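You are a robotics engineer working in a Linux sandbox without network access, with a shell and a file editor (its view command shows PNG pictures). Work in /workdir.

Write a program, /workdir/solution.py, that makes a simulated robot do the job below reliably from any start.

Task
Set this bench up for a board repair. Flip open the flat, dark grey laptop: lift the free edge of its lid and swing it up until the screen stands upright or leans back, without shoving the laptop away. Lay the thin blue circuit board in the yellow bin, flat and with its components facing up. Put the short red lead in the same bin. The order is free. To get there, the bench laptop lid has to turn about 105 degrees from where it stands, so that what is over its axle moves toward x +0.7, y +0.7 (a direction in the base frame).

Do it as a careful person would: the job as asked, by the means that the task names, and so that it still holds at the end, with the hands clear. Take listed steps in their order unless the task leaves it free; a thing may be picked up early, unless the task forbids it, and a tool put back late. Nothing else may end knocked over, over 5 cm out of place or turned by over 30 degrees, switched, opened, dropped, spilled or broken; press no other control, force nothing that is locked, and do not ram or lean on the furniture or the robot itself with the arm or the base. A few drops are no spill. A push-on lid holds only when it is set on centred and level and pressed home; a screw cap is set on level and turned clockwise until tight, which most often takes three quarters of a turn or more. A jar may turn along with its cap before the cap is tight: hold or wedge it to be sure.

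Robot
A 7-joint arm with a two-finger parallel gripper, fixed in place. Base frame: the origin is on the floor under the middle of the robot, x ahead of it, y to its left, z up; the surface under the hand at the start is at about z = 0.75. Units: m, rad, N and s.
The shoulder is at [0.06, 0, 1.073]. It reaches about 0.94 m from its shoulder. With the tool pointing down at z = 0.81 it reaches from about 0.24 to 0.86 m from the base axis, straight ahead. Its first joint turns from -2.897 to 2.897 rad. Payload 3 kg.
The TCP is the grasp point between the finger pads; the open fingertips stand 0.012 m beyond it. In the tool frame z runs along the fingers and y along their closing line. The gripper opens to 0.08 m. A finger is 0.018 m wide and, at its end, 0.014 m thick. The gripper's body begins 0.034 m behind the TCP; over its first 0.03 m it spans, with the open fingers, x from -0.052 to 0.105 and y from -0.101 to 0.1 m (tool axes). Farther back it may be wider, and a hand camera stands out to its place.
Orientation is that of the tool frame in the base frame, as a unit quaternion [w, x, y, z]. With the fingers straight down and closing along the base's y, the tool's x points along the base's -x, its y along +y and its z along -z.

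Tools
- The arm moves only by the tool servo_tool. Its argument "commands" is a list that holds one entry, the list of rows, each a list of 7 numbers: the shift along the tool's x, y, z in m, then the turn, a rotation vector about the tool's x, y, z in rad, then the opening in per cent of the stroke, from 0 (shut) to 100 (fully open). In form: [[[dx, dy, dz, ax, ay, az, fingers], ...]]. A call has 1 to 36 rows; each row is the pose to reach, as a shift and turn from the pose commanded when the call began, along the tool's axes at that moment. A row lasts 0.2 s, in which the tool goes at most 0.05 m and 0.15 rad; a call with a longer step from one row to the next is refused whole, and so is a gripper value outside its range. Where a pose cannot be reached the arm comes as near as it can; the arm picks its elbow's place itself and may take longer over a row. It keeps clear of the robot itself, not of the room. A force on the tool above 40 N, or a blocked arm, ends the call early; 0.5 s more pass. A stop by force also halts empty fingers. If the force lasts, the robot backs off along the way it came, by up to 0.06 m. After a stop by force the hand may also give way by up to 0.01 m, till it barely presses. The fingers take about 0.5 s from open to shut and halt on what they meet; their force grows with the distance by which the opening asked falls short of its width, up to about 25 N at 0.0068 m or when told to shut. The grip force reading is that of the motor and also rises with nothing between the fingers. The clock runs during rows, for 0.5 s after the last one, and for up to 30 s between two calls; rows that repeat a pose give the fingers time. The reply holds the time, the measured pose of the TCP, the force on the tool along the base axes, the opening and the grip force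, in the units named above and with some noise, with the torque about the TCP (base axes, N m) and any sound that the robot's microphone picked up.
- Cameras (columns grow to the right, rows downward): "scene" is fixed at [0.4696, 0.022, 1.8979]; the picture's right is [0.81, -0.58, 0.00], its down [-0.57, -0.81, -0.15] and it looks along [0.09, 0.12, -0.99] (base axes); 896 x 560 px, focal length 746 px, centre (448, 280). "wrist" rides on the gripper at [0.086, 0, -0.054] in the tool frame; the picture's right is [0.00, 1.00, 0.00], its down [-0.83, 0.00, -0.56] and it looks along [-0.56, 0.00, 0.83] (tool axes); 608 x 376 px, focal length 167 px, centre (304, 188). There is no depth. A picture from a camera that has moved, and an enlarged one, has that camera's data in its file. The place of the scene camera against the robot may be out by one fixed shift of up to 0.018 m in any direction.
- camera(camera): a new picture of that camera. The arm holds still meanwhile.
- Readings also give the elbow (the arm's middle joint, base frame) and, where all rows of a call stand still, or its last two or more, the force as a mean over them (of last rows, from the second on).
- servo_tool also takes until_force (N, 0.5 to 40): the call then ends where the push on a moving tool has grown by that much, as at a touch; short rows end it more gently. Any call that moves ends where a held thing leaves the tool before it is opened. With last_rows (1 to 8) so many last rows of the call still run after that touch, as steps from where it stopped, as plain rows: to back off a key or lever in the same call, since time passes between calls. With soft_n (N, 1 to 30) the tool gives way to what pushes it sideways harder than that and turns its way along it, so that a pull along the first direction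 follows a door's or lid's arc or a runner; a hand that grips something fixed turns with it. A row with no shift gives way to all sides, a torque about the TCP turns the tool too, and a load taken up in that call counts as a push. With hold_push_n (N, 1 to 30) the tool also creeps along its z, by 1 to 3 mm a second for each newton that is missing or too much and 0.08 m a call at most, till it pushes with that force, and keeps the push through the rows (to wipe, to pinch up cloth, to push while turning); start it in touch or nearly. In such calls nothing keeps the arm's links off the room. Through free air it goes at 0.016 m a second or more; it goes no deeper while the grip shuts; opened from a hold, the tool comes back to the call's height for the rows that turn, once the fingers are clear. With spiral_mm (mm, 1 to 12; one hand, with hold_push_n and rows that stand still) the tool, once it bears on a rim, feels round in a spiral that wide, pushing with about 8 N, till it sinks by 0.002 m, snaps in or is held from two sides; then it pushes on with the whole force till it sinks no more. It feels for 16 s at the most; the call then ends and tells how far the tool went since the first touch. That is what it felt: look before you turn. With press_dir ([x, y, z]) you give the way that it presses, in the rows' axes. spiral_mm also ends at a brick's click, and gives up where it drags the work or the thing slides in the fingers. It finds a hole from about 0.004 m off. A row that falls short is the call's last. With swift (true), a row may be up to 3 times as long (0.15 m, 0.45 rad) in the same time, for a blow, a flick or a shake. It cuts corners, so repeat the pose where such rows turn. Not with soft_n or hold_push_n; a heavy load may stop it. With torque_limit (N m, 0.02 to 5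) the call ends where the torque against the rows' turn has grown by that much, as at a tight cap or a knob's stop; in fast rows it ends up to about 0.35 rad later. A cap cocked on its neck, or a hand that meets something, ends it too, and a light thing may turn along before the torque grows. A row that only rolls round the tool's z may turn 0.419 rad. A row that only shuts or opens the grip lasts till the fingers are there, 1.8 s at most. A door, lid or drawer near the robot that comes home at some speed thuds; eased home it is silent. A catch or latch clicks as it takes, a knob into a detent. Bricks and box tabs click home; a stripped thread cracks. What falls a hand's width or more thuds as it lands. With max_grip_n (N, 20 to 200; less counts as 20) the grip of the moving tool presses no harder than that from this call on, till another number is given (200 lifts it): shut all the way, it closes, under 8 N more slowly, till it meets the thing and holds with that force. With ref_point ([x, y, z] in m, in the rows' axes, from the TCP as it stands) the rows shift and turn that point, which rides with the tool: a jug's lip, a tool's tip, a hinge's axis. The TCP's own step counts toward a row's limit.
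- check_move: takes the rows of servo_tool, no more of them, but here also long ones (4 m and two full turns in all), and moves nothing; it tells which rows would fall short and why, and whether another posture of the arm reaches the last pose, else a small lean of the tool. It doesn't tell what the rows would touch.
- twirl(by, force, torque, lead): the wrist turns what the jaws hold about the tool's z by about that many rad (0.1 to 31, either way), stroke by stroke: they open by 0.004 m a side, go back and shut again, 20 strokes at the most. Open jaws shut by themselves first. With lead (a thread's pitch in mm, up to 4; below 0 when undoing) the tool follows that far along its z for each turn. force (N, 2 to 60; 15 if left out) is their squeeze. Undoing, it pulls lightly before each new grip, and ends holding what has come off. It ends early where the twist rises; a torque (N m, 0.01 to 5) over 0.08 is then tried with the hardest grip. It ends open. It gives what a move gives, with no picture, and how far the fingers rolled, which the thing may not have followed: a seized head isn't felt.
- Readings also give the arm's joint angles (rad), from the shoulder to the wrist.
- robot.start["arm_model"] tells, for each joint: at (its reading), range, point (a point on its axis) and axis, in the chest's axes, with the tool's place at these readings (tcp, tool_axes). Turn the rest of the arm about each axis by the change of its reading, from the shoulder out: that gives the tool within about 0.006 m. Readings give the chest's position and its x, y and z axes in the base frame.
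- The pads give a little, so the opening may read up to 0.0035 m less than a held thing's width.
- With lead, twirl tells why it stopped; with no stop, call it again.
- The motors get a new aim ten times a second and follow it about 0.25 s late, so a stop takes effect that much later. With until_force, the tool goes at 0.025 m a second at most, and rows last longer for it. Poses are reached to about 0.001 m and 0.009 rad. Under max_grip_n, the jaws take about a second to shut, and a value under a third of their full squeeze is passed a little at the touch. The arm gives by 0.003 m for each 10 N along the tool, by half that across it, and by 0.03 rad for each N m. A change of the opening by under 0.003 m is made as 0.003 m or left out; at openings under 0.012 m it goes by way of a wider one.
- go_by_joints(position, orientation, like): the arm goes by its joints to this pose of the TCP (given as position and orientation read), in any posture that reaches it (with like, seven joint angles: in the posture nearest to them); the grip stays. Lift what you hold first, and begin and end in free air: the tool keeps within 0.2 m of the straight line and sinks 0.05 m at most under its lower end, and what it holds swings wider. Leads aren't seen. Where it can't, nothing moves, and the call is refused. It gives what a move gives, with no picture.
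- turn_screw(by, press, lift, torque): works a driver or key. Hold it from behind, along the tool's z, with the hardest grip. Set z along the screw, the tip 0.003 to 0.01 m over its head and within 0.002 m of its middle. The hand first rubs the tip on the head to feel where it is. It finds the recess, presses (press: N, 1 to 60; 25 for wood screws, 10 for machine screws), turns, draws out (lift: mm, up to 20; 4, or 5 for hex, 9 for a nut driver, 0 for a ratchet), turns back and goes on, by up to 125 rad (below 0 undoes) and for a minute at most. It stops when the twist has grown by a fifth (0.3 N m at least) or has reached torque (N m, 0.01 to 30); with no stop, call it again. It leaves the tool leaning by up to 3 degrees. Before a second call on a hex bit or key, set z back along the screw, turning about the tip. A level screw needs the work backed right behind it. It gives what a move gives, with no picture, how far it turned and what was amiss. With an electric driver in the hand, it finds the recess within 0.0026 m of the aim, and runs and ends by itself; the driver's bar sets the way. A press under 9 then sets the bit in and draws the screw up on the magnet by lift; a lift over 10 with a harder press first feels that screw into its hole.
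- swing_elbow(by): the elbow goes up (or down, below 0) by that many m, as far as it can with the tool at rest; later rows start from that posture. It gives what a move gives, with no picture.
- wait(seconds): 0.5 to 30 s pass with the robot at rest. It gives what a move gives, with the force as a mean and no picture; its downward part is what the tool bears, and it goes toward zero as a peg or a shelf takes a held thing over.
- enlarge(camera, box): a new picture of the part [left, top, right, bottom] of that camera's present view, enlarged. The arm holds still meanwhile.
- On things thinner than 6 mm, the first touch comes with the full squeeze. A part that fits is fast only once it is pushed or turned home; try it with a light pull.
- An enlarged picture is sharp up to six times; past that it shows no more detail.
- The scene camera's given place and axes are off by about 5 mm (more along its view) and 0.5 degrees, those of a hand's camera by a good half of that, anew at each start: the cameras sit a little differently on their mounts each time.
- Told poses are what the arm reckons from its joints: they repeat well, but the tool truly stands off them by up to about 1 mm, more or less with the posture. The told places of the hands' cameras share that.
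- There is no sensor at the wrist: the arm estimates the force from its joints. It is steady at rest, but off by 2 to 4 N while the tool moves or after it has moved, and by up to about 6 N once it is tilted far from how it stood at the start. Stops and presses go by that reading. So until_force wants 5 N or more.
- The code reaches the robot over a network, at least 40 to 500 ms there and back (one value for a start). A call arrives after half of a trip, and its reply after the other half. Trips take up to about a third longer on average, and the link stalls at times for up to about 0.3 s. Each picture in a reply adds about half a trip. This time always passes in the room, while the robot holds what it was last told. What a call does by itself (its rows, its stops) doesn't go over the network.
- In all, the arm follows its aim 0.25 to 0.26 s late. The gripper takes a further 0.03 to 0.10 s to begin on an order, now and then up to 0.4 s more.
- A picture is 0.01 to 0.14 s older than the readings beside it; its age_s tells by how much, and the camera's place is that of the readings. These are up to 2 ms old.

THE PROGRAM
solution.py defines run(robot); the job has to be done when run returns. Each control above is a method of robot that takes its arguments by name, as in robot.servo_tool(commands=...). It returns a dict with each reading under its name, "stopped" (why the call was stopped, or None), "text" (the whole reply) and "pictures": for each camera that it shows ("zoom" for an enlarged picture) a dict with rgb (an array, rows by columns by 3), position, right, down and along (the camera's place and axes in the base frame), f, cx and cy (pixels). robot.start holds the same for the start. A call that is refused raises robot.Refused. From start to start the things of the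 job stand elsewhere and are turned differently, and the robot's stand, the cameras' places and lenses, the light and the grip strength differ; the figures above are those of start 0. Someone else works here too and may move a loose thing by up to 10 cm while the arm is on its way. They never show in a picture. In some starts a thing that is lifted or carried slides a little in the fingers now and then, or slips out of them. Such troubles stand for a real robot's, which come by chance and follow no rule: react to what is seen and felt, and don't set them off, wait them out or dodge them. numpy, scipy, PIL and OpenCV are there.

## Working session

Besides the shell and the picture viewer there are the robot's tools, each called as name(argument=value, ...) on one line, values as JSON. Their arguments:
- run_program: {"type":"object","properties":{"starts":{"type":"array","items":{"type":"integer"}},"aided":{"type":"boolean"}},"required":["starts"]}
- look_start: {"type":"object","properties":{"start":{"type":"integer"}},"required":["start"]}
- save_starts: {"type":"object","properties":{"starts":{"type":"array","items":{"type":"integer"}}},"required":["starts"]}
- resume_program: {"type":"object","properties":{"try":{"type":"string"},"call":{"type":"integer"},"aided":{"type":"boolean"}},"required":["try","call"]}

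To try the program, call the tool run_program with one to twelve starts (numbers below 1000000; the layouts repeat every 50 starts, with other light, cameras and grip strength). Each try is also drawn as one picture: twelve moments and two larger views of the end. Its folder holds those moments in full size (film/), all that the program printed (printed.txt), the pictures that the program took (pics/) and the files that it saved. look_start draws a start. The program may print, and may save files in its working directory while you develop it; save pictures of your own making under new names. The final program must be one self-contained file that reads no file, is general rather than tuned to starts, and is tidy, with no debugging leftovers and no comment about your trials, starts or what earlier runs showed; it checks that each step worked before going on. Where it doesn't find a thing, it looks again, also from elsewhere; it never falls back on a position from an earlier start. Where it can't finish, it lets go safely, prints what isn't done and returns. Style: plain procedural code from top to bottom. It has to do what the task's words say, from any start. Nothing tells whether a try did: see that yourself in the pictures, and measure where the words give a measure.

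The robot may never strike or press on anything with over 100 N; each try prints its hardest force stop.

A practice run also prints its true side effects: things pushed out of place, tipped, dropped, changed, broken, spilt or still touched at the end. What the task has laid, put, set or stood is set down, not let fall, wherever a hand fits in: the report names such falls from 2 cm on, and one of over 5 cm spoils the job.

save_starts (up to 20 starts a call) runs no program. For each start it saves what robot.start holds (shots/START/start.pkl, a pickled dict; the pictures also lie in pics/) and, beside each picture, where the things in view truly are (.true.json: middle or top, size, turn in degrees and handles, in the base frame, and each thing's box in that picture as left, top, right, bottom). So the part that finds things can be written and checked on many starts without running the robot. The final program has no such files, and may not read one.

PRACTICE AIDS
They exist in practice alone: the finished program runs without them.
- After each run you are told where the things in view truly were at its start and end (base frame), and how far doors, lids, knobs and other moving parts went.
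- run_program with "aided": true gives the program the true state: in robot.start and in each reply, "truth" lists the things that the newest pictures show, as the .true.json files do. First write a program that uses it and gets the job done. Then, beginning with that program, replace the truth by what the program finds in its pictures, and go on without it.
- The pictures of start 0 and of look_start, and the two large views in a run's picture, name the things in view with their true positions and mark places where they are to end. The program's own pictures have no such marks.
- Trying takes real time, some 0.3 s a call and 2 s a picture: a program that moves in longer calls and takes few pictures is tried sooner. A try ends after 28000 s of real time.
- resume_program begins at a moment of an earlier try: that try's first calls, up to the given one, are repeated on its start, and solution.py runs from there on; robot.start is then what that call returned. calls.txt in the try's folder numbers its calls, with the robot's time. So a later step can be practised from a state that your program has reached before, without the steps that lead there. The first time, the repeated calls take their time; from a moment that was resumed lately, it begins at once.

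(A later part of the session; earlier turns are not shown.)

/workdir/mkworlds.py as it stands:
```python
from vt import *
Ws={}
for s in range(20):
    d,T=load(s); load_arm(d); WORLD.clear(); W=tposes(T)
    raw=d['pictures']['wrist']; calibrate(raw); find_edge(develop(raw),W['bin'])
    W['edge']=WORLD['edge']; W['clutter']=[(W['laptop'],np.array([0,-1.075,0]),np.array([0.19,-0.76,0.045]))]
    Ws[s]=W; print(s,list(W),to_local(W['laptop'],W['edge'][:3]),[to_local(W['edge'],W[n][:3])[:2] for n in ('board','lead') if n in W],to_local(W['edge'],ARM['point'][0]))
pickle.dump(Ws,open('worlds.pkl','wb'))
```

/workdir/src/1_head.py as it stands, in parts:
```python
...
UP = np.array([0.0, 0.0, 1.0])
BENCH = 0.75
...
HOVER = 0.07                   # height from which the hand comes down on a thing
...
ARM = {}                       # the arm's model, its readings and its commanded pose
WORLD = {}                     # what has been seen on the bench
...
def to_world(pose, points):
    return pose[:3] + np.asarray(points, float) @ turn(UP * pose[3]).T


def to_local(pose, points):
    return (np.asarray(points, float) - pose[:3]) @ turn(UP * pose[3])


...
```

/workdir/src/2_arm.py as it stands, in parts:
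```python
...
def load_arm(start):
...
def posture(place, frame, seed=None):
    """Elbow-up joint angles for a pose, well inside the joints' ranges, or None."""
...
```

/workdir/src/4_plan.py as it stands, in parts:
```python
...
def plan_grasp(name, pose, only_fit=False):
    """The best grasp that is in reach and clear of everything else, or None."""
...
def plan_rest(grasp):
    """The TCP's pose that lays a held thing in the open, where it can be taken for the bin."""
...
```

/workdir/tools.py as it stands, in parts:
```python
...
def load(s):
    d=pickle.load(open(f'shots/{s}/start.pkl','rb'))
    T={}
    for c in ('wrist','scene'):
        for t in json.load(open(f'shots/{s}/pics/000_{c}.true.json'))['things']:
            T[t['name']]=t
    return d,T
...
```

View /workdir/runs/023_start29/film.png

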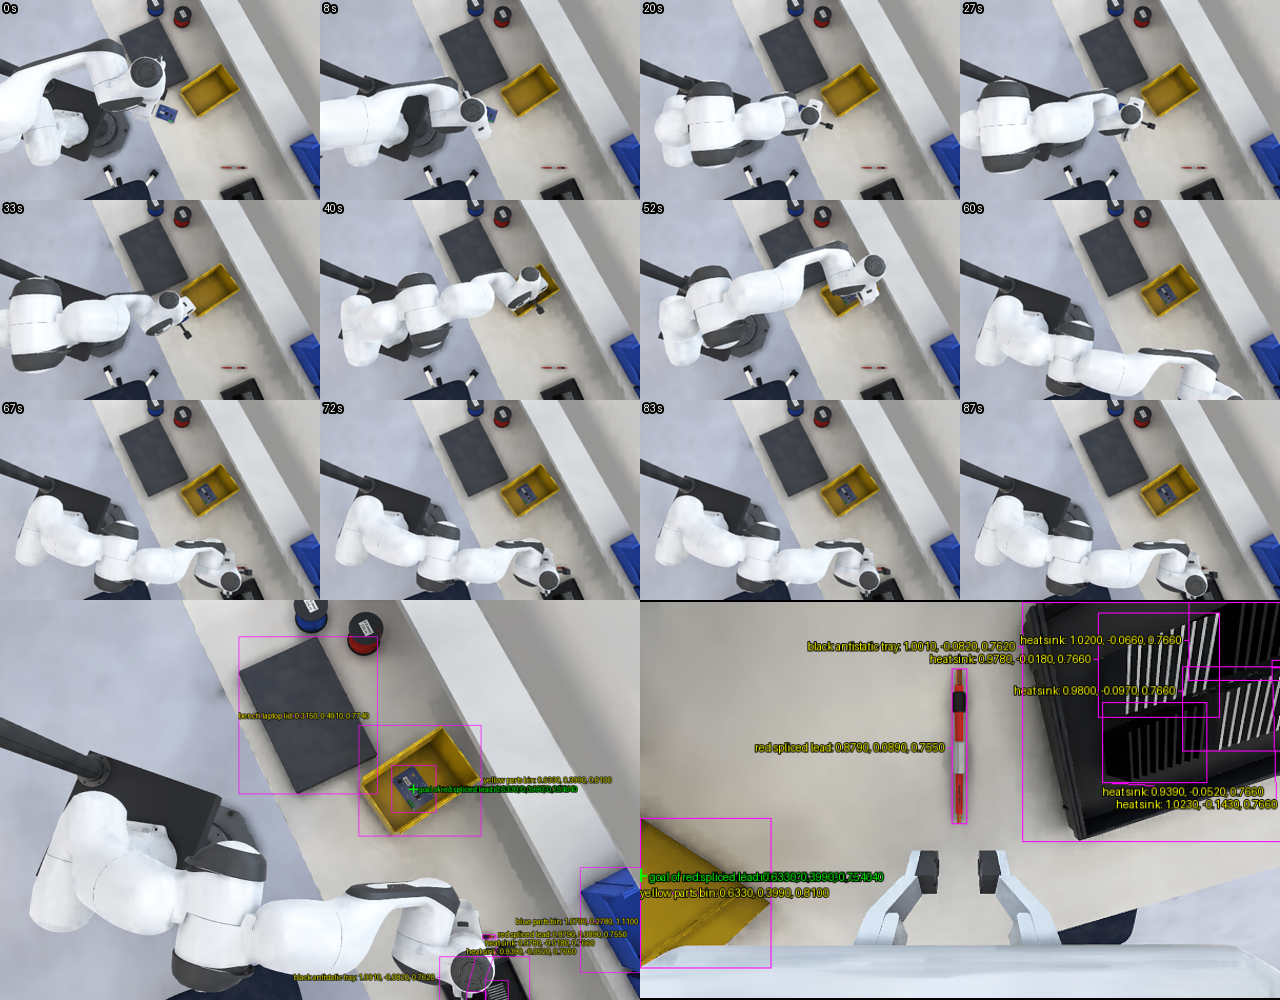

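```bash
cd /workdir && cat > t25.py <<'E'
from vt import *
Ws=pickle.load(open('worlds.pkl','rb')); W0=Ws[0]
print([ (s,to_local(W['laptop'],W['edge'][:3])[0].round(3)) for s,W in Ws.items()])
d,T=load(0); load_arm(d); print(ARM['range'])
lap=np.array([0.315,0.491,BENCH,np.pi/4]); edge=np.r_[to_world(lap,[-0.175,0,0]),lap[3]]
WORLD.update(laptop=lap,edge=edge,bin=np.array([0.633,0.399,BENCH,np.radians(53)]),lead=np.array([0.878,0.09,BENCH,np.radians(19)]),lid=0,missed=[],clutter=[(lap,np.array([0,-1.05,0]),np.array([0.19,-0.735,0.045]))])
g=plan_grasp('lead',WORLD['lead']); print(g['place'],g['frame'],g['fit'])
p,f=g['place']+HOVER*UP,g['frame']; ARM.update(held=g,load=g['load'],place=p,frame=f,joints=posture(p,f)); print(ARM['joints'])
p,f,rest=plan_rest(g); print(p,rest,posture(p,f,ARM['joints']),posture(p,f))
E
python3 t25.py
```

```text
[(0, np.float64(-0.172)), (1, np.float64(-0.168)), (2, np.float64(-0.228)), (3, np.float64(-0.208)), (4, np.float64(-0.172)), (5, np.float64(-0.176)), (6, np.float64(-0.172)), (7, np.float64(-0.124)), (8, np.float64(-0.176)), (9, np.float64(-0.172)), (10, np.float64(-0.14)), (11, np.float64(-0.176)), (12, np.float64(-0.172)), (13, np.float64(-0.172)), (14, np.float64(-0.164)), (15, np.float64(-0.18)), (16, np.float64(-0.172)), (17, np.float64(-0.176)), (18, np.float64(-0.124)), (19, np.float64(-0.176))]
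[[-2.8623  2.8623]
 [-1.7279  1.7279]
 [-2.8623  2.8623]
 [ 0.1047  3.0369]
 [-2.8623  2.8623]
 [-0.576   3.1241]
 [-3.6477  2.0769]]
[0.9158 0.103  0.765 ] [[ 0.6976 -0.4868  0.5257]
 [-0.3888 -0.8735 -0.2929]
 [ 0.6018  0.     -0.7986]] False
[ 0.1528  1.1822  0.      0.9533 -0.721   0.5941 -1.9561]
[0.7706 0.0579 0.765 ] [ 0.7357  0.0774  0.75   -0.5084] [ 0.0598  0.8665  0.      1.6635 -1.4384  0.3329 -1.2392] [ 0.0598  0.8665  0.      1.6635 -1.4384  0.3329 -1.2393]
```

save_starts(starts=[20,21,22,23,24,25,26,27,28,29])

```text
shots/20: start.pkl, pics/000_scene.true.json, pics/000_wrist.true.json
shots/21: start.pkl, pics/000_scene.true.json, pics/000_wrist.true.json
shots/22: start.pkl, pics/000_scene.true.json, pics/000_wrist.true.json
shots/23: start.pkl, pics/000_scene.true.json, pics/000_wrist.true.json
shots/24: start.pkl, pics/000_scene.true.json, pics/000_wrist.true.json
shots/25: start.pkl, pics/000_scene.true.json, pics/000_wrist.true.json
shots/26: start.pkl, pics/000_scene.true.json, pics/000_wrist.true.json
shots/27: start.pkl, pics/000_scene.true.json, pics/000_wrist.true.json
shots/28: start.pkl, pics/000_scene.true.json, pics/000_wrist.true.json
shots/29: start.pkl, pics/000_scene.true.json, pics/000_wrist.true.json
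```

```bash
cd /workdir && sed -i 's/range(20)/range(30)/' mkworlds.py && python3 mkworlds.py | sed "s/\['[a-z', ]*\]//; s/array//g"; grep -h find_clutter runs/0{19,20,21}*/trace.txt | sed 's/array//g' | cut -c19-130 | sort | awk 'NR%2'
```

```text
0  [-0.1725 -0.2903  0.    ] [([ 0.0725, -0.0023]), ([ 0.3062, -0.3911])] [-0.3054  0.2391  0.3229]
1  [-0.1677 -0.2912  0.    ] [([ 0.1538, -0.2574]), ([ 0.0957, -0.4729])] [-0.3087  0.2668  0.3231]
2  [-0.228  -0.2887  0.    ] [([ 0.0544, -0.1261]), ([ 0.3549, -0.2721])] [-0.3368  0.2476  0.323 ]
3  [-0.2085 -0.2903  0.    ] [([ 0.074 , -0.1304]), ([ 0.4326, -0.2156])] [-0.3576  0.2073  0.3229]
4  [-0.172  -0.2883  0.    ] [([ 0.0841, -0.0103]), ([ 0.2211, -0.2036])] [-0.4495  0.28    0.3229]
5  [-0.1757 -0.2883  0.    ] [([ 0.0726, -0.0769]), ([ 0.2255, -0.2522])] [-0.3528  0.1885  0.323 ]
6  [-0.1725 -0.289   0.    ] [([0.1241, 0.0522]), ([ 0.3088, -0.2213])] [-0.3554  0.2979  0.3232]
7  [-0.1237 -0.2922  0.    ] [([ 0.0528, -0.1742]), ([ 0.1174, -0.314 ])] [-0.346   0.1626  0.3228]
8  [-0.176  -0.2871  0.    ] [([ 0.1863, -0.2603]), ([ 0.0391, -0.2456])] [-0.3377  0.4072  0.3231]
9  [-0.1717 -0.2899  0.    ] [([ 0.0442, -0.0488]), ([ 0.1722, -0.0509])] [-0.3058  0.1145  0.323 ]
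10  [-0.1397 -0.289   0.    ] [([ 0.0882, -0.1067]), ([ 0.117 , -0.2792])] [-0.3583  0.2058  0.3231]
11  [-0.1757 -0.2883  0.    ] [([0.0523, 0.0277]), ([ 0.2492, -0.1899])] [-0.3534  0.4421  0.323 ]
12  [-0.1717 -0.2893  0.    ] [([ 0.2673, -0.2023]), ([ 0.1839, -0.2152])] [-0.306   0.2054  0.3229]
13  [-0.1717 -0.2909  0.    ] [([ 0.0467, -0.0946]), ([ 0.0866, -0.2269])] [-0.4051  0.1302  0.323 ]
14  [-0.1644 -0.2921  0.    ] [([ 0.1208, -0.0663]), ([ 0.0586, -0.37  ])] [-0.3623  0.2592  0.3229]
15  [-0.1804 -0.2912  0.    ] [([ 0.0592, -0.0132]), ([ 0.3043, -0.1674])] [-0.3452  0.3605  0.3231]
16  [-0.1717 -0.2889  0.    ] [([ 0.0628, -0.0736]), ([ 0.2561, -0.1671])] [-0.4065  0.3055  0.3229]
17  [-0.1757 -0.2903  0.    ] [([ 0.0707, -0.0994]), ([ 0.1328, -0.2112])] [-0.4013  0.1162  0.323 ]
18  [-0.1244 -0.2929  0.    ] [([0.0863, 0.0355]), ([ 0.0685, -0.414 ])] [-0.3455  0.2631  0.323 ]
19  [-0.176 -0.293  0.   ] [([ 0.1314, -0.0702]), ([ 0.2146, -0.3819])] [-0.3825  0.1863  0.3229]
20  [-0.1451 -0.2874  0.    ] [([ 0.1274, -0.1966]), ([ 0.2759, -0.2838])] [-0.3542  0.1525  0.323 ]
21  [-0.1157 -0.2905  0.    ] [([ 0.2481, -0.176 ]), ([ 0.2903, -0.2765])] [-0.3015  0.1588  0.3229]
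22  [-0.1077 -0.2893  0.    ] [([ 0.1327, -0.1743]), ([ 0.2885, -0.3054])] [-0.4114  0.2062  0.3231]
23  [-0.1757 -0.2877  0.    ] [([0.0884, 0.0181]), ([ 0.0639, -0.337 ])] [-0.3029  0.1598  0.3229]
24  [-0.1757 -0.2893  0.    ] [([ 0.1262, -0.086 ]), ([ 0.0711, -0.4729])] [-0.3023  0.297   0.323 ]
25  [-0.1397 -0.29    0.    ] [([ 0.242 , -0.1527]), ([ 0.2652, -0.3443])] [-0.3477  0.2575  0.323 ]
26  [-0.1077 -0.2893  0.    ] [([ 0.0708, -0.0167]), ([ 0.1142, -0.1574])] [-0.3052  0.2064  0.323 ]
27  [-0.1764 -0.2906  0.    ] [([0.0568, 0.0358]), ([ 0.1395, -0.1583])] [-0.3498  0.3863  0.323 ]
28  [-0.1165 -0.2905  0.    ] [([ 0.0653, -0.0765]), ([ 0.2492, -0.1952])] [-0.3556  0.2578  0.323 ]
29  [-0.1724 -0.2919  0.    ] [([ 0.1057, -0.0048]), ([ 0.2852, -0.3916])] [-0.3547  0.1259  0.3232]
edge [ 0.3987 -0.4094  0.75   -0.007 ] [(([ 0.176, -0.784]), ([ 0.364, -0.472])), (([0.364, 0.572]), ([0.496, 0.
edge [ 0.3993 -0.4127  0.75    0.0017] [(([ 0.172, -0.784]), ([ 0.364, -0.468])), (([0.364, 0.576]), ([0.496, 0.
edge [ 0.6258 -0.0617  0.75    0.782 ] [(([ 0.172, -0.78 ]), ([ 0.364, -0.472])), (([0.36 , 0.648]), ([0.488, 0.
edge [ 0.6284 -0.0612  0.75    0.7821] [(([ 0.172, -0.788]), ([ 0.364, -0.472])), (([0.364, 0.652]), ([0.496, 0.
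edge [0.3453 0.4506 0.75   1.576 ] [(([ 0.168, -0.784]), ([ 0.36 , -0.468])), (([0.368, 0.556]), ([0.496, 0.708]
edge [0.3574 0.1408 0.75   0.7816] [(([ 0.172, -0.78 ]), ([ 0.36 , -0.472])), (([0.364, 0.376]), ([0.496, 0.528]
edge [0.4232 0.1358 0.75   0.7925] [(([ 0.116, -0.768]), ([ 0.304, -0.472])), (([0.368, 0.46 ]), ([0.496, 0.58 ]
edge [0.4284 0.2055 0.75   0.7878] [(([ 0.168, -0.772]), ([ 0.356, -0.468])), (([0.364, 0.372]), ([0.496, 0.536]
edge [0.4384 0.1975 0.75   0.7914] [(([ 0.172, -0.788]), ([ 0.36 , -0.472])), (([0.364, 0.38 ]), ([0.496, 0.492]
edge [0.4441 0.0464 0.75   0.7854] [(([ 0.172, -0.776]), ([ 0.36 , -0.468])), (([0.268, 0.672]), ([0.364, 0.812]
edge [0.4477 0.115  0.75   0.7894] [(([ 0.172, -0.788]), ([ 0.36 , -0.472])), (([0.364, 0.392]), ([0.496, 0.58 ]
edge [0.4604 0.1042 0.75   0.7828] [(([ 0.208, -0.8  ]), ([ 0.408, -0.476])), (([0.268, 0.576]), ([0.36 , 0.704]
edge [0.4605 0.1078 0.75   0.7869] [(([ 0.208, -0.784]), ([ 0.4  , -0.472])), (([0.372, 0.464]), ([0.496, 0.588]
edge [0.4917 0.0716 0.75   0.7781] [(([ 0.12 , -0.744]), ([ 0.304, -0.468])), (([0.372, 0.464]), ([0.496, 0.592]
edge [0.4922 0.0736 0.75   0.785 ] [(([ 0.172, -0.776]), ([ 0.36 , -0.468])), (([0.38 , 0.512]), ([0.496, 0.7  ]
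edge [0.5216 0.041  0.75   0.7863] [(([ 0.172, -0.78 ]), ([ 0.364, -0.472])), (([0.36 , 0.552]), ([0.496, 0.7  ]
edge [0.563  0.0029 0.75   0.7744] [(([ 0.176, -0.796]), ([ 0.368, -0.48 ])), (([0.356, 0.608]), ([0.492, 0.76 ]
edge [0.5654 0.0709 0.75   0.7828] [(([ 0.176, -0.788]), ([ 0.364, -0.472])), (([0.36, 0.56]), ([0.496, 0.72 ]))
```

```bash
cd /workdir && wc -l src/*.py && cat src/1_head.py src/2_arm.py
```

```text
  118 src/1_head.py
  230 src/2_arm.py
  259 src/3_see.py
  168 src/4_plan.py
  355 src/5_job.py
   81 src/9_dev.py
 1211 total
"""Set the bench up: board and lead into the yellow bin, then the laptop open."""
from itertools import product

import cv2
import numpy as np
from scipy.ndimage import map_coordinates
from scipy.optimize import minimize
from scipy.spatial.transform import Rotation

UP = np.array([0.0, 0.0, 1.0])
BENCH = 0.75
SHELF_SETBACK = 0.415          # from the bench's front edge to the shelf's
SHELF_UNDERSIDE = BENCH + 0.272

# Length, width and height of the things. A pose is (x, y, z of the foot, heading of the length).
# The headings of the bin and the laptop point from their fronts to their backs.
SIZE = {
    "board": np.array([0.100, 0.070, 0.0016]),
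    "lead": np.array([0.130, 0.010, 0.010]),
    "bin": np.array([0.230, 0.158, 0.120]),
    "laptop": np.array([0.230, 0.360, 0.027]),
}
COLOUR = {"board": "blue", "lead": "red", "bin": "yellow", "laptop": "dark"}
LEAST_MATCH = {"board": 0.45, "lead": 0.72, "bin": 0.8, "laptop": 0.8}      # share of the outline
SMALL_THINGS = ("board", "lead")
BIN_FLOOR = 0.004
BIN_FRONT_WALL = 0.061
BIN_INSIDE = np.array([0.111, 0.071])          # half length, half width
BIN_PLACES = {                                 # along the bin from its middle, the best first
    "board": (0, -0.01, -0.02, -0.03, -0.04, -0.052, -0.064),
    "lead": (-0.069, -0.057, -0.04, -0.015),
}
TERMINAL = np.array([0.022, 0.008, 0.010])     # the green block on the board
TERMINAL_AT = np.array([-0.031, 0.028, 0.0])
CLUTTER_HEIGHT = 0.045
TRACKPAD = ([-0.102, -0.05, 0.018], [-0.047, 0.05, 0.018])      # its corners, in the laptop's frame
HINGE_HEIGHT = 0.022
LID_GAP_HEIGHT = 0.0193
LID_SHUT = np.radians(4)
LID_GOAL = np.radians(105)
HOOK_RADIUS = 0.214            # from the hinge to where the finger lifts the lid

TIP = 0.012                    # fingertips beyond the TCP
STROKE = 0.08
HOVER = 0.07                   # height from which the hand comes down on a thing
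HIGHEST_RELEASE = 0.058        # of the TCP over the bench

ARM = {}                       # the arm's model, its readings and its commanded pose
WORLD = {}                     # what has been seen on the bench


class Setback(Exception):
    """A step did not work; the caller looks again and tries anew."""


# ---------------------------------------------------------------- geometry

def heading(angle):
    return np.array([np.cos(angle), np.sin(angle), 0.0])


def bearing(vector):
    return np.arctan2(vector[1], vector[0])


def turn(rotvec):
    return cv2.Rodrigues(np.array(rotvec, float))[0]


def rotvec_of(matrix):
    return Rotation.from_matrix(matrix).as_rotvec()


def tool_frame(yaw, tilt=0.0, roll=0.0):
    """Fingers down, camera toward yaw; tilt raises the camera, roll raises the tool's +y end."""
    x = heading(yaw)
    down = np.column_stack([x, np.cross(-UP, x), -UP])
    return down @ turn([-roll, 0, 0]) @ turn([0, tilt, 0])


def to_world(pose, points):
    return pose[:3] + np.asarray(points, float) @ turn(UP * pose[3]).T


def to_local(pose, points):
    return (np.asarray(points, float) - pose[:3]) @ turn(UP * pose[3])


def gap_between(pose, other):
    """How far the ends of a small thing lie from each other in two poses."""
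    return np.linalg.norm(pose[:2] - other[:2]) + 0.05 * abs(np.sin(pose[3] - other[3]))


def bounds(name):
    return SIZE[name] * [-0.5, -0.5, 0], SIZE[name] * [0.5, 0.5, 1]


def corners(low, high):
    return np.array(list(product(*zip(low, high))))


def skin(low, high, step=0.006):
    """Points on the faces of a box."""
    axes = [np.linspace(a, b, int(np.ceil((b - a) / step)) + 1) for a, b in zip(low, high)]
    grid = np.stack(np.meshgrid(*axes), -1).reshape(-1, 3)
    return grid[(np.isclose(grid, low) | np.isclose(grid, high)).any(1)]


def clearance(points, boxes, radii=0.0):
    """Least distance from points (or balls) to boxes given as (pose, low, high)."""
    least = np.inf
    for pose, low, high in boxes:
        local = to_local(pose, points)
        outside = np.maximum(np.maximum(low - local, local - high), 0)
        least = min(least, (np.sqrt((outside ** 2).sum(-1)) - radii).min())
    return least


# ---------------------------------------------------------------- the arm's shape and kinematics

def load_arm(start):
    model, chest = start["arm_model"], np.array(start["chest position"])
    axes = np.array(model["axis"])
    ARM.update(
        at=np.array(model["at"]), range=np.array(model["range"]),
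        point=np.array(model["point"]) + chest,
        axis=axes / np.linalg.norm(axes, axis=1, keepdims=True),
        tcp=np.array(model["tcp"]) + chest,
        tool=Rotation.from_matrix(np.array(model["tool_axes"]).T).as_matrix(),
        hand=hand_shape(), grip=STROKE, held=None, load=np.zeros((0, 3)), views=[], lens_shift=np.zeros(3))
    note(start)


def hand_shape():
    """Points on the gripper's body, its fittings and its camera, in the tool frame."""
    body = skin([-0.018, -0.103, -0.098], [0.018, 0.102, -0.034])
    body[:, 0] *= np.interp(body[:, 2], [-0.098, -0.034], [1.75, 1.0])
    fittings = skin([-0.032, -0.09, -0.15], [0.032, 0.085, -0.1], 0.012)
    block = skin([-0.052, -0.016, -0.083], [-0.03, 0.016, -0.045])
    stalk = skin([-0.03, -0.005, -0.0045], [0.03, 0.005, 0.0045]) @ turn([0, 0.39, 0])
    camera = skin([-0.012] * 3, [0.012] * 3) @ turn([0, 0.6, 0])
    return np.vstack([body, fittings, block, stalk + [0.056, 0, -0.085], camera + [0.093, 0, -0.066]])


def hand_points(opening):
    pad = skin([-0.009, 0, -0.006], [0.009, 0.014, TIP])
    shank = skin([-0.011, 0.012, -0.034], [0.011, 0.025, -0.02])
    finger = np.vstack([pad, shank]) + [0, opening / 2, 0]
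    return np.vstack([ARM["hand"], finger, finger * [1, -1, 1]])


def forward(joints):
    """The TCP's place and frame, and a point and the axis of every joint."""
    frame, shift, points, axes = np.eye(3), np.zeros(3), [], []
    for point, axis, angle in zip(ARM["point"], ARM["axis"], joints - ARM["at"]):
        points.append(frame @ point + shift)
        axes.append(frame @ axis)
        frame = frame @ turn(axis * angle)
        shift = points[-1] - frame @ point
    return frame @ ARM["tcp"] + shift, frame @ ARM["tool"], np.array(points), np.array(axes)


def posture(place, frame, seed=None):
    """Elbow-up joint angles for a pose, well inside the joints' ranges, or None."""
    low, high = ARM["range"][:, 0] + 0.15, ARM["range"][:, 1] - 0.15
    low[3] = 0.7               # keeps the elbow bent
    if seed is None:
        swing = bearing(place - 0.2 * frame[:, 2] - ARM["point"][0])
        middle = (low[6] + high[6]) / 2
        roll = (swing - bearing(-frame[:, 0]) - middle + np.pi) % (2 * np.pi) - np.pi + middle
        seed = [swing, 0.4, 0, 1.8, 0, 0.95, roll]
    joints, last = np.array(seed, float), np.inf
    for _ in range(30):
        at, has, points, axes = forward(joints)
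        error = np.r_[place - at, 0.3 * rotvec_of(frame @ has.T)]
        miss = np.linalg.norm(error)
        if miss < 3e-4:
            return joints
        if miss > 0.97 * last:
            break
        last = miss
        jacobian = np.vstack([np.cross(axes, at - points).T, 0.3 * axes.T])
        jacobian[:, 2] = 0
        step = jacobian.T @ np.linalg.solve(jacobian @ jacobian.T + 1e-4 * np.eye(6), error)
        joints = np.clip(joints + step * min(1, 0.4 / np.abs(step).max()), low, high)
    return None


def wrist_is_clear(place, frame, boxes):
    balls = place - np.outer([0.14, 0.175, 0.21, 0.26], frame[:, 2])
    return clearance(balls, boxes, np.array([0.046, 0.047, 0.052, 0.054])) > 0.004


def forearm_is_clear(joints, boxes):
    _, _, points, axes = forward(joints)
    balls = points[5] + np.outer([-0.08, 0, 0.08], axes[5])
    return clearance(balls, boxes, np.array([0.05, 0.06, 0.05])) > 0.004


def arm_fits(poses, boxes, joints=None):
    """Whether the arm can run through these poses and keep off the boxes."""
    if not all(wrist_is_clear(*pose, boxes) for pose in poses):
        return False
    for pose in poses:
        joints = posture(*pose, joints)
        if joints is None or not forearm_is_clear(joints, boxes):
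            return False
    return True


def room(poses, points, boxes):
    """The least distance from the boxes that points on the tool keep in these poses."""
    return min(clearance(place + points @ frame.T, boxes) for place, frame in poses)


def obstacles(but=()):
    """Boxes round the shelf and everything known on the bench."""
    boxes = list(WORLD.get("clutter", []))
    for name in SIZE:
        if name in WORLD and name not in but and not (ARM["held"] and ARM["held"]["name"] == name):
            low, high = bounds(name)
            boxes.append((WORLD[name], low, np.maximum(high, [0, 0, 0.013])))
    if "edge" in WORLD:
        boxes.append((WORLD["edge"], [SHELF_SETBACK - 0.008, -2, SHELF_UNDERSIDE - BENCH - 0.008], [2, 2, 1]))
    if WORLD["lid"] > LID_SHUT and "lid" not in but:
        half = [0.02, SIZE["laptop"][1] / 2, 0.02]
        for radius in np.linspace(0.02, 0.22, 6):
            middle = lid_point(WORLD["lid"], radius)
            boxes.append((WORLD["laptop"], middle - half, middle + half))
    return boxes


def lid_point(angle, radius, side=0.0, above=0.0):
    """A point that turns with the lid, in the laptop's frame."""
    hinge = np.array([SIZE["laptop"][0] / 2, side, HINGE_HEIGHT])
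    return hinge + turn([0, angle, 0]) @ [-radius, 0, above]


# ---------------------------------------------------------------- moving

def note(reply, aim=None):
    """Keep a reply's readings and tell whether the tool got to its aim."""
    w, x, y, z = reply["orientation"]
    place, frame = np.array(reply["position"]), Rotation.from_quat([x, y, z, w]).as_matrix()
    arrived = (aim is not None and not reply["stopped"] and np.linalg.norm(aim[0] - place) < 0.006
               and np.linalg.norm(rotvec_of(frame.T @ aim[1])) < 0.04)
    ARM.update(place=place, frame=frame, joints=np.array(reply["joint angles"]),
               opening=reply["opening"], force=np.array(reply["contact_force"]),
               stopped=reply["stopped"], aim=aim if arrived else (place, frame))
    return arrived


def servo(robot, poses, step=0.03, **options):
    """Go through the poses in straight lines; False if the tool was stopped or fell short."""
    path, (place, frame) = [], ARM["aim"]
    for goal, goal_frame in poses:
        twist = rotvec_of(frame.T @ goal_frame)
        count = int(max(np.linalg.norm(goal - place) / step, np.linalg.norm(twist) / 0.1)) + 1
        for share in np.arange(1, count + 1) / count:
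            path.append((place + share * (goal - place), frame @ turn(share * twist)))
        place, frame = goal, goal_frame
    for first in range(0, len(path), 36):
        part, (place, frame) = path[first:first + 36], ARM["aim"]
        rows = [np.r_[frame.T @ (p - place), rotvec_of(frame.T @ f), ARM["grip"] / STROKE * 100].tolist()
                for p, f in part]
        if not note(robot.servo_tool(commands=[rows], **options), part[-1]):
            return False
    return True


def move(robot, poses, step=0.03, **options):
    if not servo(robot, poses, step, **options):
        raise Setback(ARM["stopped"] or "the arm fell short")


def feel(robot, way, step=0.001):
    """Creep along a way until the tool touches something; True if it did."""
    place, frame = ARM["aim"]
    servo(robot, [(place + way, frame)], step, until_force=5)
    return bool(ARM["stopped"])


def set_grip(robot, opening):
    if opening != ARM["grip"]:
        ARM["grip"] = opening
        servo(robot, [ARM["aim"]] * 3)


def leg_is_clear(start, end, points, boxes, margin):
    count = int(np.abs(end - start).max() / 0.04) + 2
    lowest = min(BENCH + 0.02, (ARM["place"] + points @ ARM["frame"].T)[:, 2].min() - 0.002)
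    for share in sorted(np.arange(1, count) / count, key=lambda s: abs(s - 0.5)):
        joints = start + share * (end - start)
        place, frame = forward(joints)[:2]
        cloud = place + points @ frame.T
        wanted = min(margin, 0.002 * count * min(share, 1 - share))
        if not (cloud[:, 2].min() > lowest and wrist_is_clear(place, frame, boxes)
                and forearm_is_clear(joints, boxes) and clearance(cloud, boxes) > wanted):
            return False
    return True


def detours(joints, other):
    """Postures higher up or nearer the bench's front than this one, or with the hand turned as in another."""
    place, frame = forward(joints)[:2]
    inward = heading(WORLD["edge"][3] if "edge" in WORLD else bearing(place))
    shifts = ((0, 0.03), (0, 0.07), (0, 0.13), (0.04, 0), (0.1, 0),
              (0.08, 0.1), (0.2, 0.02), (0.18, 0.14), (0.05, 0.25))
    places = [place - back * inward + rise * UP for back, rise in shifts
              if not (back and ARM["held"] and to_local(WORLD["edge"], place)[0] - back < 0.06)]
    found = [posture(p, frame, joints) for p in places] + [posture(places[0], forward(other)[1], other)]
    return [[]] + [[q] for q in found if q is not None]


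def plan_route(goal):
    """The shortest clear row of postures to a goal; a load is kept low and over the bench."""
    start, boxes = ARM["joints"], obstacles()
    points, options = np.vstack([hand_points(ARM["opening"]), ARM["load"]]), []
    for out, back in product(detours(start, goal), detours(goal, start)):
        route = [start, *out, *back, goal]
        cost = np.linalg.norm(np.diff(route, axis=0), axis=1).sum() + 0.3 * len(route)
        if ARM["held"]:
            cost += 30 * max(forward(joints)[0][2] for joints in route)
        options += [(cost + extra, margin, route) for margin, extra in ((0.02, 0), (0.01, 1.5), (0.004, 10))]
    for _, margin, route in sorted(options, key=lambda option: option[0]):
        if all(leg_is_clear(a, b, points, boxes, margin) for a, b in zip(route, route[1:])):
            return route[1:]
    raise Setback("there is no clear route")


def travel(robot, place, frame):
    """Go by the joints to a pose in free air."""
    if np.linalg.norm(place - ARM["place"]) < 0.015 and np.linalg.norm(rotvec_of(frame.T @ ARM["frame"])) < 0.1:
        return move(robot, [(place, frame)])
    goal = posture(place, frame)
    if goal is None:
        raise Setback("a pose is out of reach")
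    for joints in plan_route(goal):
        aim = (place, frame) if joints is goal else forward(joints)[:2]
        x, y, z, w = Rotation.from_matrix(aim[1]).as_quat().tolist()
        try:
            reply = robot.go_by_joints(position=aim[0].tolist(), orientation=[w, x, y, z], like=joints.tolist())
            arrived = note(reply, aim)
        except robot.Refused:
            arrived = servo(robot, [forward(q)[:2] for q in np.linspace(ARM["joints"], joints, 12)[1:-1]] + [aim])
        if not arrived:
            raise Setback(ARM["stopped"] or "the arm fell short")
```

```bash
cd /workdir && cat src/4_plan.py
```

```text
# ---------------------------------------------------------------- planning grasps and set-downs

def grasp_options(name, pose):
    """(cost, fit for the bin, spot, yaw, tilt, opening, width, swing) for each way to take a thing.

    The hand only fits into the bin close to a side wall, with its camera outside of it,
    so a grasp that is fit for the bin is near one end, with the camera beyond that end.
    The board's terminal block gives the pads more to hold than its thin edges do.
    A lead that is taken askew swings into line with the pads as they shut.
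    """
    options = []
    tilts = np.radians([4, -6, 13, -15, 22, -23, 30, -30, 37, 44])
    for yaw, tilt in product((pose[3], pose[3] + np.pi), tilts):
        if name == "board":
            for width, across in ((TERMINAL[1], 0), (TERMINAL[0], np.pi / 2)):
                fit = yaw != pose[3] and tilt == tilts[0] and across == 0
                spot = to_world(pose, TERMINAL_AT) + SIZE[name][2] * UP
                options.append((abs(tilt) + 0.1 * across - fit, fit, spot, yaw + across, tilt, width + 0.014, width, 0))
            for along, opening in product((0, 0.02, -0.02, 0.037, -0.037), (STROKE, 0.076)):
                cost = 1 + abs(tilt) + 5 * abs(along) + 100 * (STROKE - opening)
                options.append((cost, False, pose[:3] + along * heading(yaw), yaw, tilt, opening, SIZE[name][1], 0))
        else:
            for along, swing in product((0.04, 0.02, 0, -0.02, -0.04, 0.05, -0.05), np.arange(-5, 6) * 0.21):
                fit = along == 0.04 and tilt == tilts[0] and swing == 0
                cost = abs(tilt) + 5 * abs(along) + 1.5 * abs(swing) - fit
                opening = min(STROKE, (0.024 + 0.018 * abs(np.sin(swing))) / np.cos(swing))
                options.append((cost, fit, pose[:3] + along * heading(yaw), yaw + swing, tilt, opening, 0.007, swing))
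    return options


def plan_grasp(name, pose, only_fit=False):
    """The best grasp that is in reach and clear of everything else, or None."""
    boxes, ranked, least, best = obstacles(but=[name]), [], np.inf, None
    for number, (cost, fit, spot, yaw, *rest) in enumerate(grasp_options(name, pose)):
        cost += 0.4 * WORLD["missed"].count((name, number)) - 0.01 * heading(yaw) @ ARM["frame"][:, 0]
        if fit or not only_fit:
            ranked.append((cost, number, fit, spot, yaw, *rest))
    for cost, number, fit, spot, yaw, tilt, opening, width, swing in sorted(ranked):
        if cost > least:
            break
        place, frame = spot + (0.009 * abs(np.sin(tilt)) + TIP * np.cos(tilt)) * UP, tool_frame(yaw, tilt)
        way = [(place + rise * UP, frame) for rise in (0, 0.03, HOVER)]
        after = np.r_[spot + turn(UP * swing) @ (pose[:3] - spot), pose[3] + swing]
        load = to_world(after, skin(*bounds(name)))
        if ((place + ARM["hand"] @ frame.T)[:, 2].min() < BENCH + 0.008
                or swing and clearance(load, boxes) < 0.004 or not arm_fits(way, boxes)):
            continue
        margin = room(way, hand_points(opening), boxes)
        cost += np.interp(margin, [0.003, 0.007, 0.015], [2.5, 0.3, 0], left=np.inf)
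        if cost < least:
            least, best = cost, dict(
                name=name, number=number, place=place, frame=frame, opening=opening, width=width, fit=fit, pose=after,
                load=(load - place) @ frame, parts=[(part - place) @ frame for part in solids_at(name, after)])
    return best


def open_spots(name, pose):
    """Free places on the bench for a thing, the handiest first."""
    edge, boxes = WORLD["edge"], obstacles(but=[name])
    middle = to_local(edge, WORLD["bin"][:3])[1]
    spots = to_world(edge, list(product(np.arange(0.09, 0.3, 0.03), middle + np.arange(-0.45, 0.45, 0.03), [0])))
    return sorted((spot for spot in spots if clearance(spot, boxes) > 0.085),
                  key=lambda spot: np.linalg.norm(spot - pose[:3]) - 3 * min(clearance(spot, boxes), 0.13)
                  + 2 * max(np.linalg.norm((spot - ARM["point"][0])[:2]), 0.68))


def plan_rest(grasp):
    """The TCP's pose that lays a held thing in the open, where it can be taken for the bin."""
    name, pose, boxes = grasp["name"], grasp["pose"], obstacles()
    points = np.vstack([hand_points(grasp["opening"]), grasp["load"]])
    for seed, spot, swing in product((ARM["joints"], None), open_spots(name, pose), (0, -0.6, 0.6, -1.3, 1.3)):
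        place = spot + turn(UP * swing) @ (grasp["place"] - pose[:3])
        frame = turn(UP * swing) @ grasp["frame"]
        way, rest = [(place + HOVER * UP, frame), (place, frame)], np.r_[spot, pose[3] + swing]
        if arm_fits(way, boxes, seed) and room(way, points, boxes) > 0.012 and plan_grasp(name, rest, only_fit=True):
            return place, frame, rest
    raise Setback("there is no free place on the bench")


def plan_drag(name, pose):
    """A pose with the shut fingertips on a thing, and a shift that draws it toward the open bench."""
    boxes, points, body = obstacles(but=[name]), hand_points(0), to_world(pose, skin(*bounds(name)))
    inset = np.maximum(SIZE[name] / 2 - 0.015, 0)
    spots = to_world(pose, np.unique(grid(np.linspace(-1, 1, 5), [-1, 0, 1]).reshape(-1, 3) * inset, axis=0))
    outward = bearing(pose[:3] - ARM["point"][0])
    frames = [turn(lean * heading(outward + way - np.pi / 2)) @ tool_frame(outward + yaw) for lean, way, yaw
              in product(np.radians([5, 17, 30, 44]), (0, 0.4, -0.4, 0.9, -0.9), np.arange(-12, 12) * np.pi / 12)]
    frames = [frame for frame in frames if (ARM["hand"] @ frame[2]).min() > (points @ frame[2]).min() + 0.008]
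    for goal, swing in product(open_spots(name, pose)[:1], (0, -0.5, 0.5, -1, 1)):
        shift = 0.06 * heading(bearing(goal - pose[:3]) + swing)
        if (to_local(WORLD["edge"], pose[:3] + shift)[0] < 0.05
                or clearance(np.vstack([body + shift / 2, body + shift]), boxes) < 0.005):
            continue
        for spot, frame in product(sorted(spots, key=lambda spot: np.linalg.norm(spot - pose[:3] - shift / 2)), frames):
            tips = skin([-0.009, -0.01, TIP], [0.009, 0.01, TIP], 0.002) @ frame.T
            place = spot + 0.8 * SIZE[name][2] * UP - tips[tips[:, 2] < tips[:, 2].min() + 0.002].mean(0)
            way = [(p, frame) for p in (place, place + HOVER * UP, place + shift, place + shift + HOVER * UP)]
            if arm_fits(way, boxes) and room(way, points, boxes) > 0.005:
                return dict(name=name, number=None, place=place, frame=frame, opening=0, shift=shift)
    raise Setback(f"the hand doesn't get at the {name}")


def bin_walls(slack):
    pose, (low, high) = WORLD["bin"], bounds("bin")
    low, high, (length, width) = low - [slack, slack, 0], high + [slack, slack, 0], BIN_INSIDE - slack
    return [(pose, low, [high[0], -width, high[2]]), (pose, [low[0], width, 0], high),
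            (pose, low, [-length, high[1], BIN_FRONT_WALL]), (pose, [length, low[1], 0], high)]


def plan_set_down(opening):
    """Poses that lead over the bin's low front wall and down to the lowest release that fits, or None."""
    pose, held = WORLD["bin"], ARM["held"]
    if not held["fit"]:
        return None
    boxes = bin_walls(0.003) + obstacles(but=["bin", *SMALL_THINGS])
    points = np.vstack([hand_points(opening), held["load"]])
    contents = [(WORLD[name], *bounds(name)) for name in SMALL_THINGS if name in WORLD and name != held["name"]]
    depths, options = BIN_PLACES[held["name"]], []
    for side, tilt, lean, yaw in product((-1, 1), np.radians([12, 14, 16, 18, 20, 24]),
                                         np.radians([0, 3, 6, 10, 15, 20]), (0, -0.12, 0.12)):
        frame = tool_frame(pose[3] + side * np.pi / 2 + yaw, tilt, side * lean)
        hang = held["load"] @ frame.T
        for depth in depths:
            floor = to_world(pose, [depth, 0, BIN_FLOOR]) - np.r_[hang.mean(0)[:2], hang[:, 2].min()]
            joints = posture(floor + 0.01 * UP, frame)
            if joints is None or not arm_fits([(floor + 0.01 * UP, frame)], boxes, joints):
                continue
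            cost = (0.1 * abs(depth - depths[0]) + 0.02 * (lean + abs(yaw)) + 0.0007 * abs(joints[6] - ARM["joints"][6])
                    + 0.01 * (clearance(floor + hang, contents) < 0.003))
            for across, rise in product((0, 0.005, 0.01), np.arange(0.002, 0.03, 0.003)):
                place = floor + side * across * heading(pose[3] + np.pi / 2) + rise * UP
                fall = rise + hang[:, 2].mean() - hang[:, 2].min()
                if 0.03 < place[2] - BENCH < HIGHEST_RELEASE:
                    options.append((cost + fall, depth, place, frame))
    for _, depth, place, frame in sorted(options, key=lambda option: option[0]):
        above = np.r_[place[:2], BENCH + BIN_FRONT_WALL + 0.016 - (ARM["load"] @ frame[2]).min()]
        before = above - (depth + 0.19) * heading(pose[3]) + 0.01 * UP
        way = [(p, frame) for p in (*np.linspace(place, above, 4), (above + before) / 2, before)]
        if room(way[:1], points, boxes[:4]) > 0.003 and room(way, points, boxes) > 0.003 and arm_fits(way, boxes):
            return (before, frame), (above, frame), (place, frame)
    return None


def hook_pose(stance, angle, overlap, drop=0.0):
    """The TCP's pose that has the lower finger under a front corner of the lid, reaching in from the side."""
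    side, roll, lean = stance
    pitch = np.interp(angle, np.radians([0, 12, 40, 100]), [0, np.radians(12), 0, -lean])
    roll = np.interp(angle, np.radians([12, 60]), [np.radians(43), roll])
    frame = turn([0, pitch, 0]) @ tool_frame(np.pi, 0, -side * roll)
    finger = (skin([-0.009, 0, -0.018], [0.009, 0.014, 0], 0.001) * [1, side, 1]) @ frame.T
    normal = turn([0, angle, 0]) @ UP
    bulge = (finger[side * finger[:, 1] <= max(overlap, 0) + 1e-6] @ normal).max()
    corner = lid_point(angle, HOOK_RADIUS, side * (SIZE["laptop"][1] / 2 - overlap), -0.001 - bulge - drop)
    laptop = WORLD["laptop"]
    return to_world(laptop, corner - frame @ [0, side * STROKE / 2, TIP]), turn(UP * laptop[3]) @ frame


def plan_stance(start):
    """A side of the laptop, and a roll and a lean of the hand, with which the lid can be swung all the way."""
    boxes, points = obstacles(but=["laptop", "lid"]), hand_points(STROKE)
    rolls, leans = np.radians([50, 40, 60]), np.radians([10, 20, 0, 30, 40, 50])
    for margin, side, roll, lean in product((0.02, 0.005), (-1, 1), rolls, leans):
        way = [hook_pose((side, roll, lean), angle, 0.013) for angle in np.linspace(max(start, 0.15), LID_GOAL, 12)]
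        if arm_fits(way, boxes) and room(way, points, boxes) > margin:
            return side, roll, lean
    raise Setback("the lid's corners are out of reach")
```

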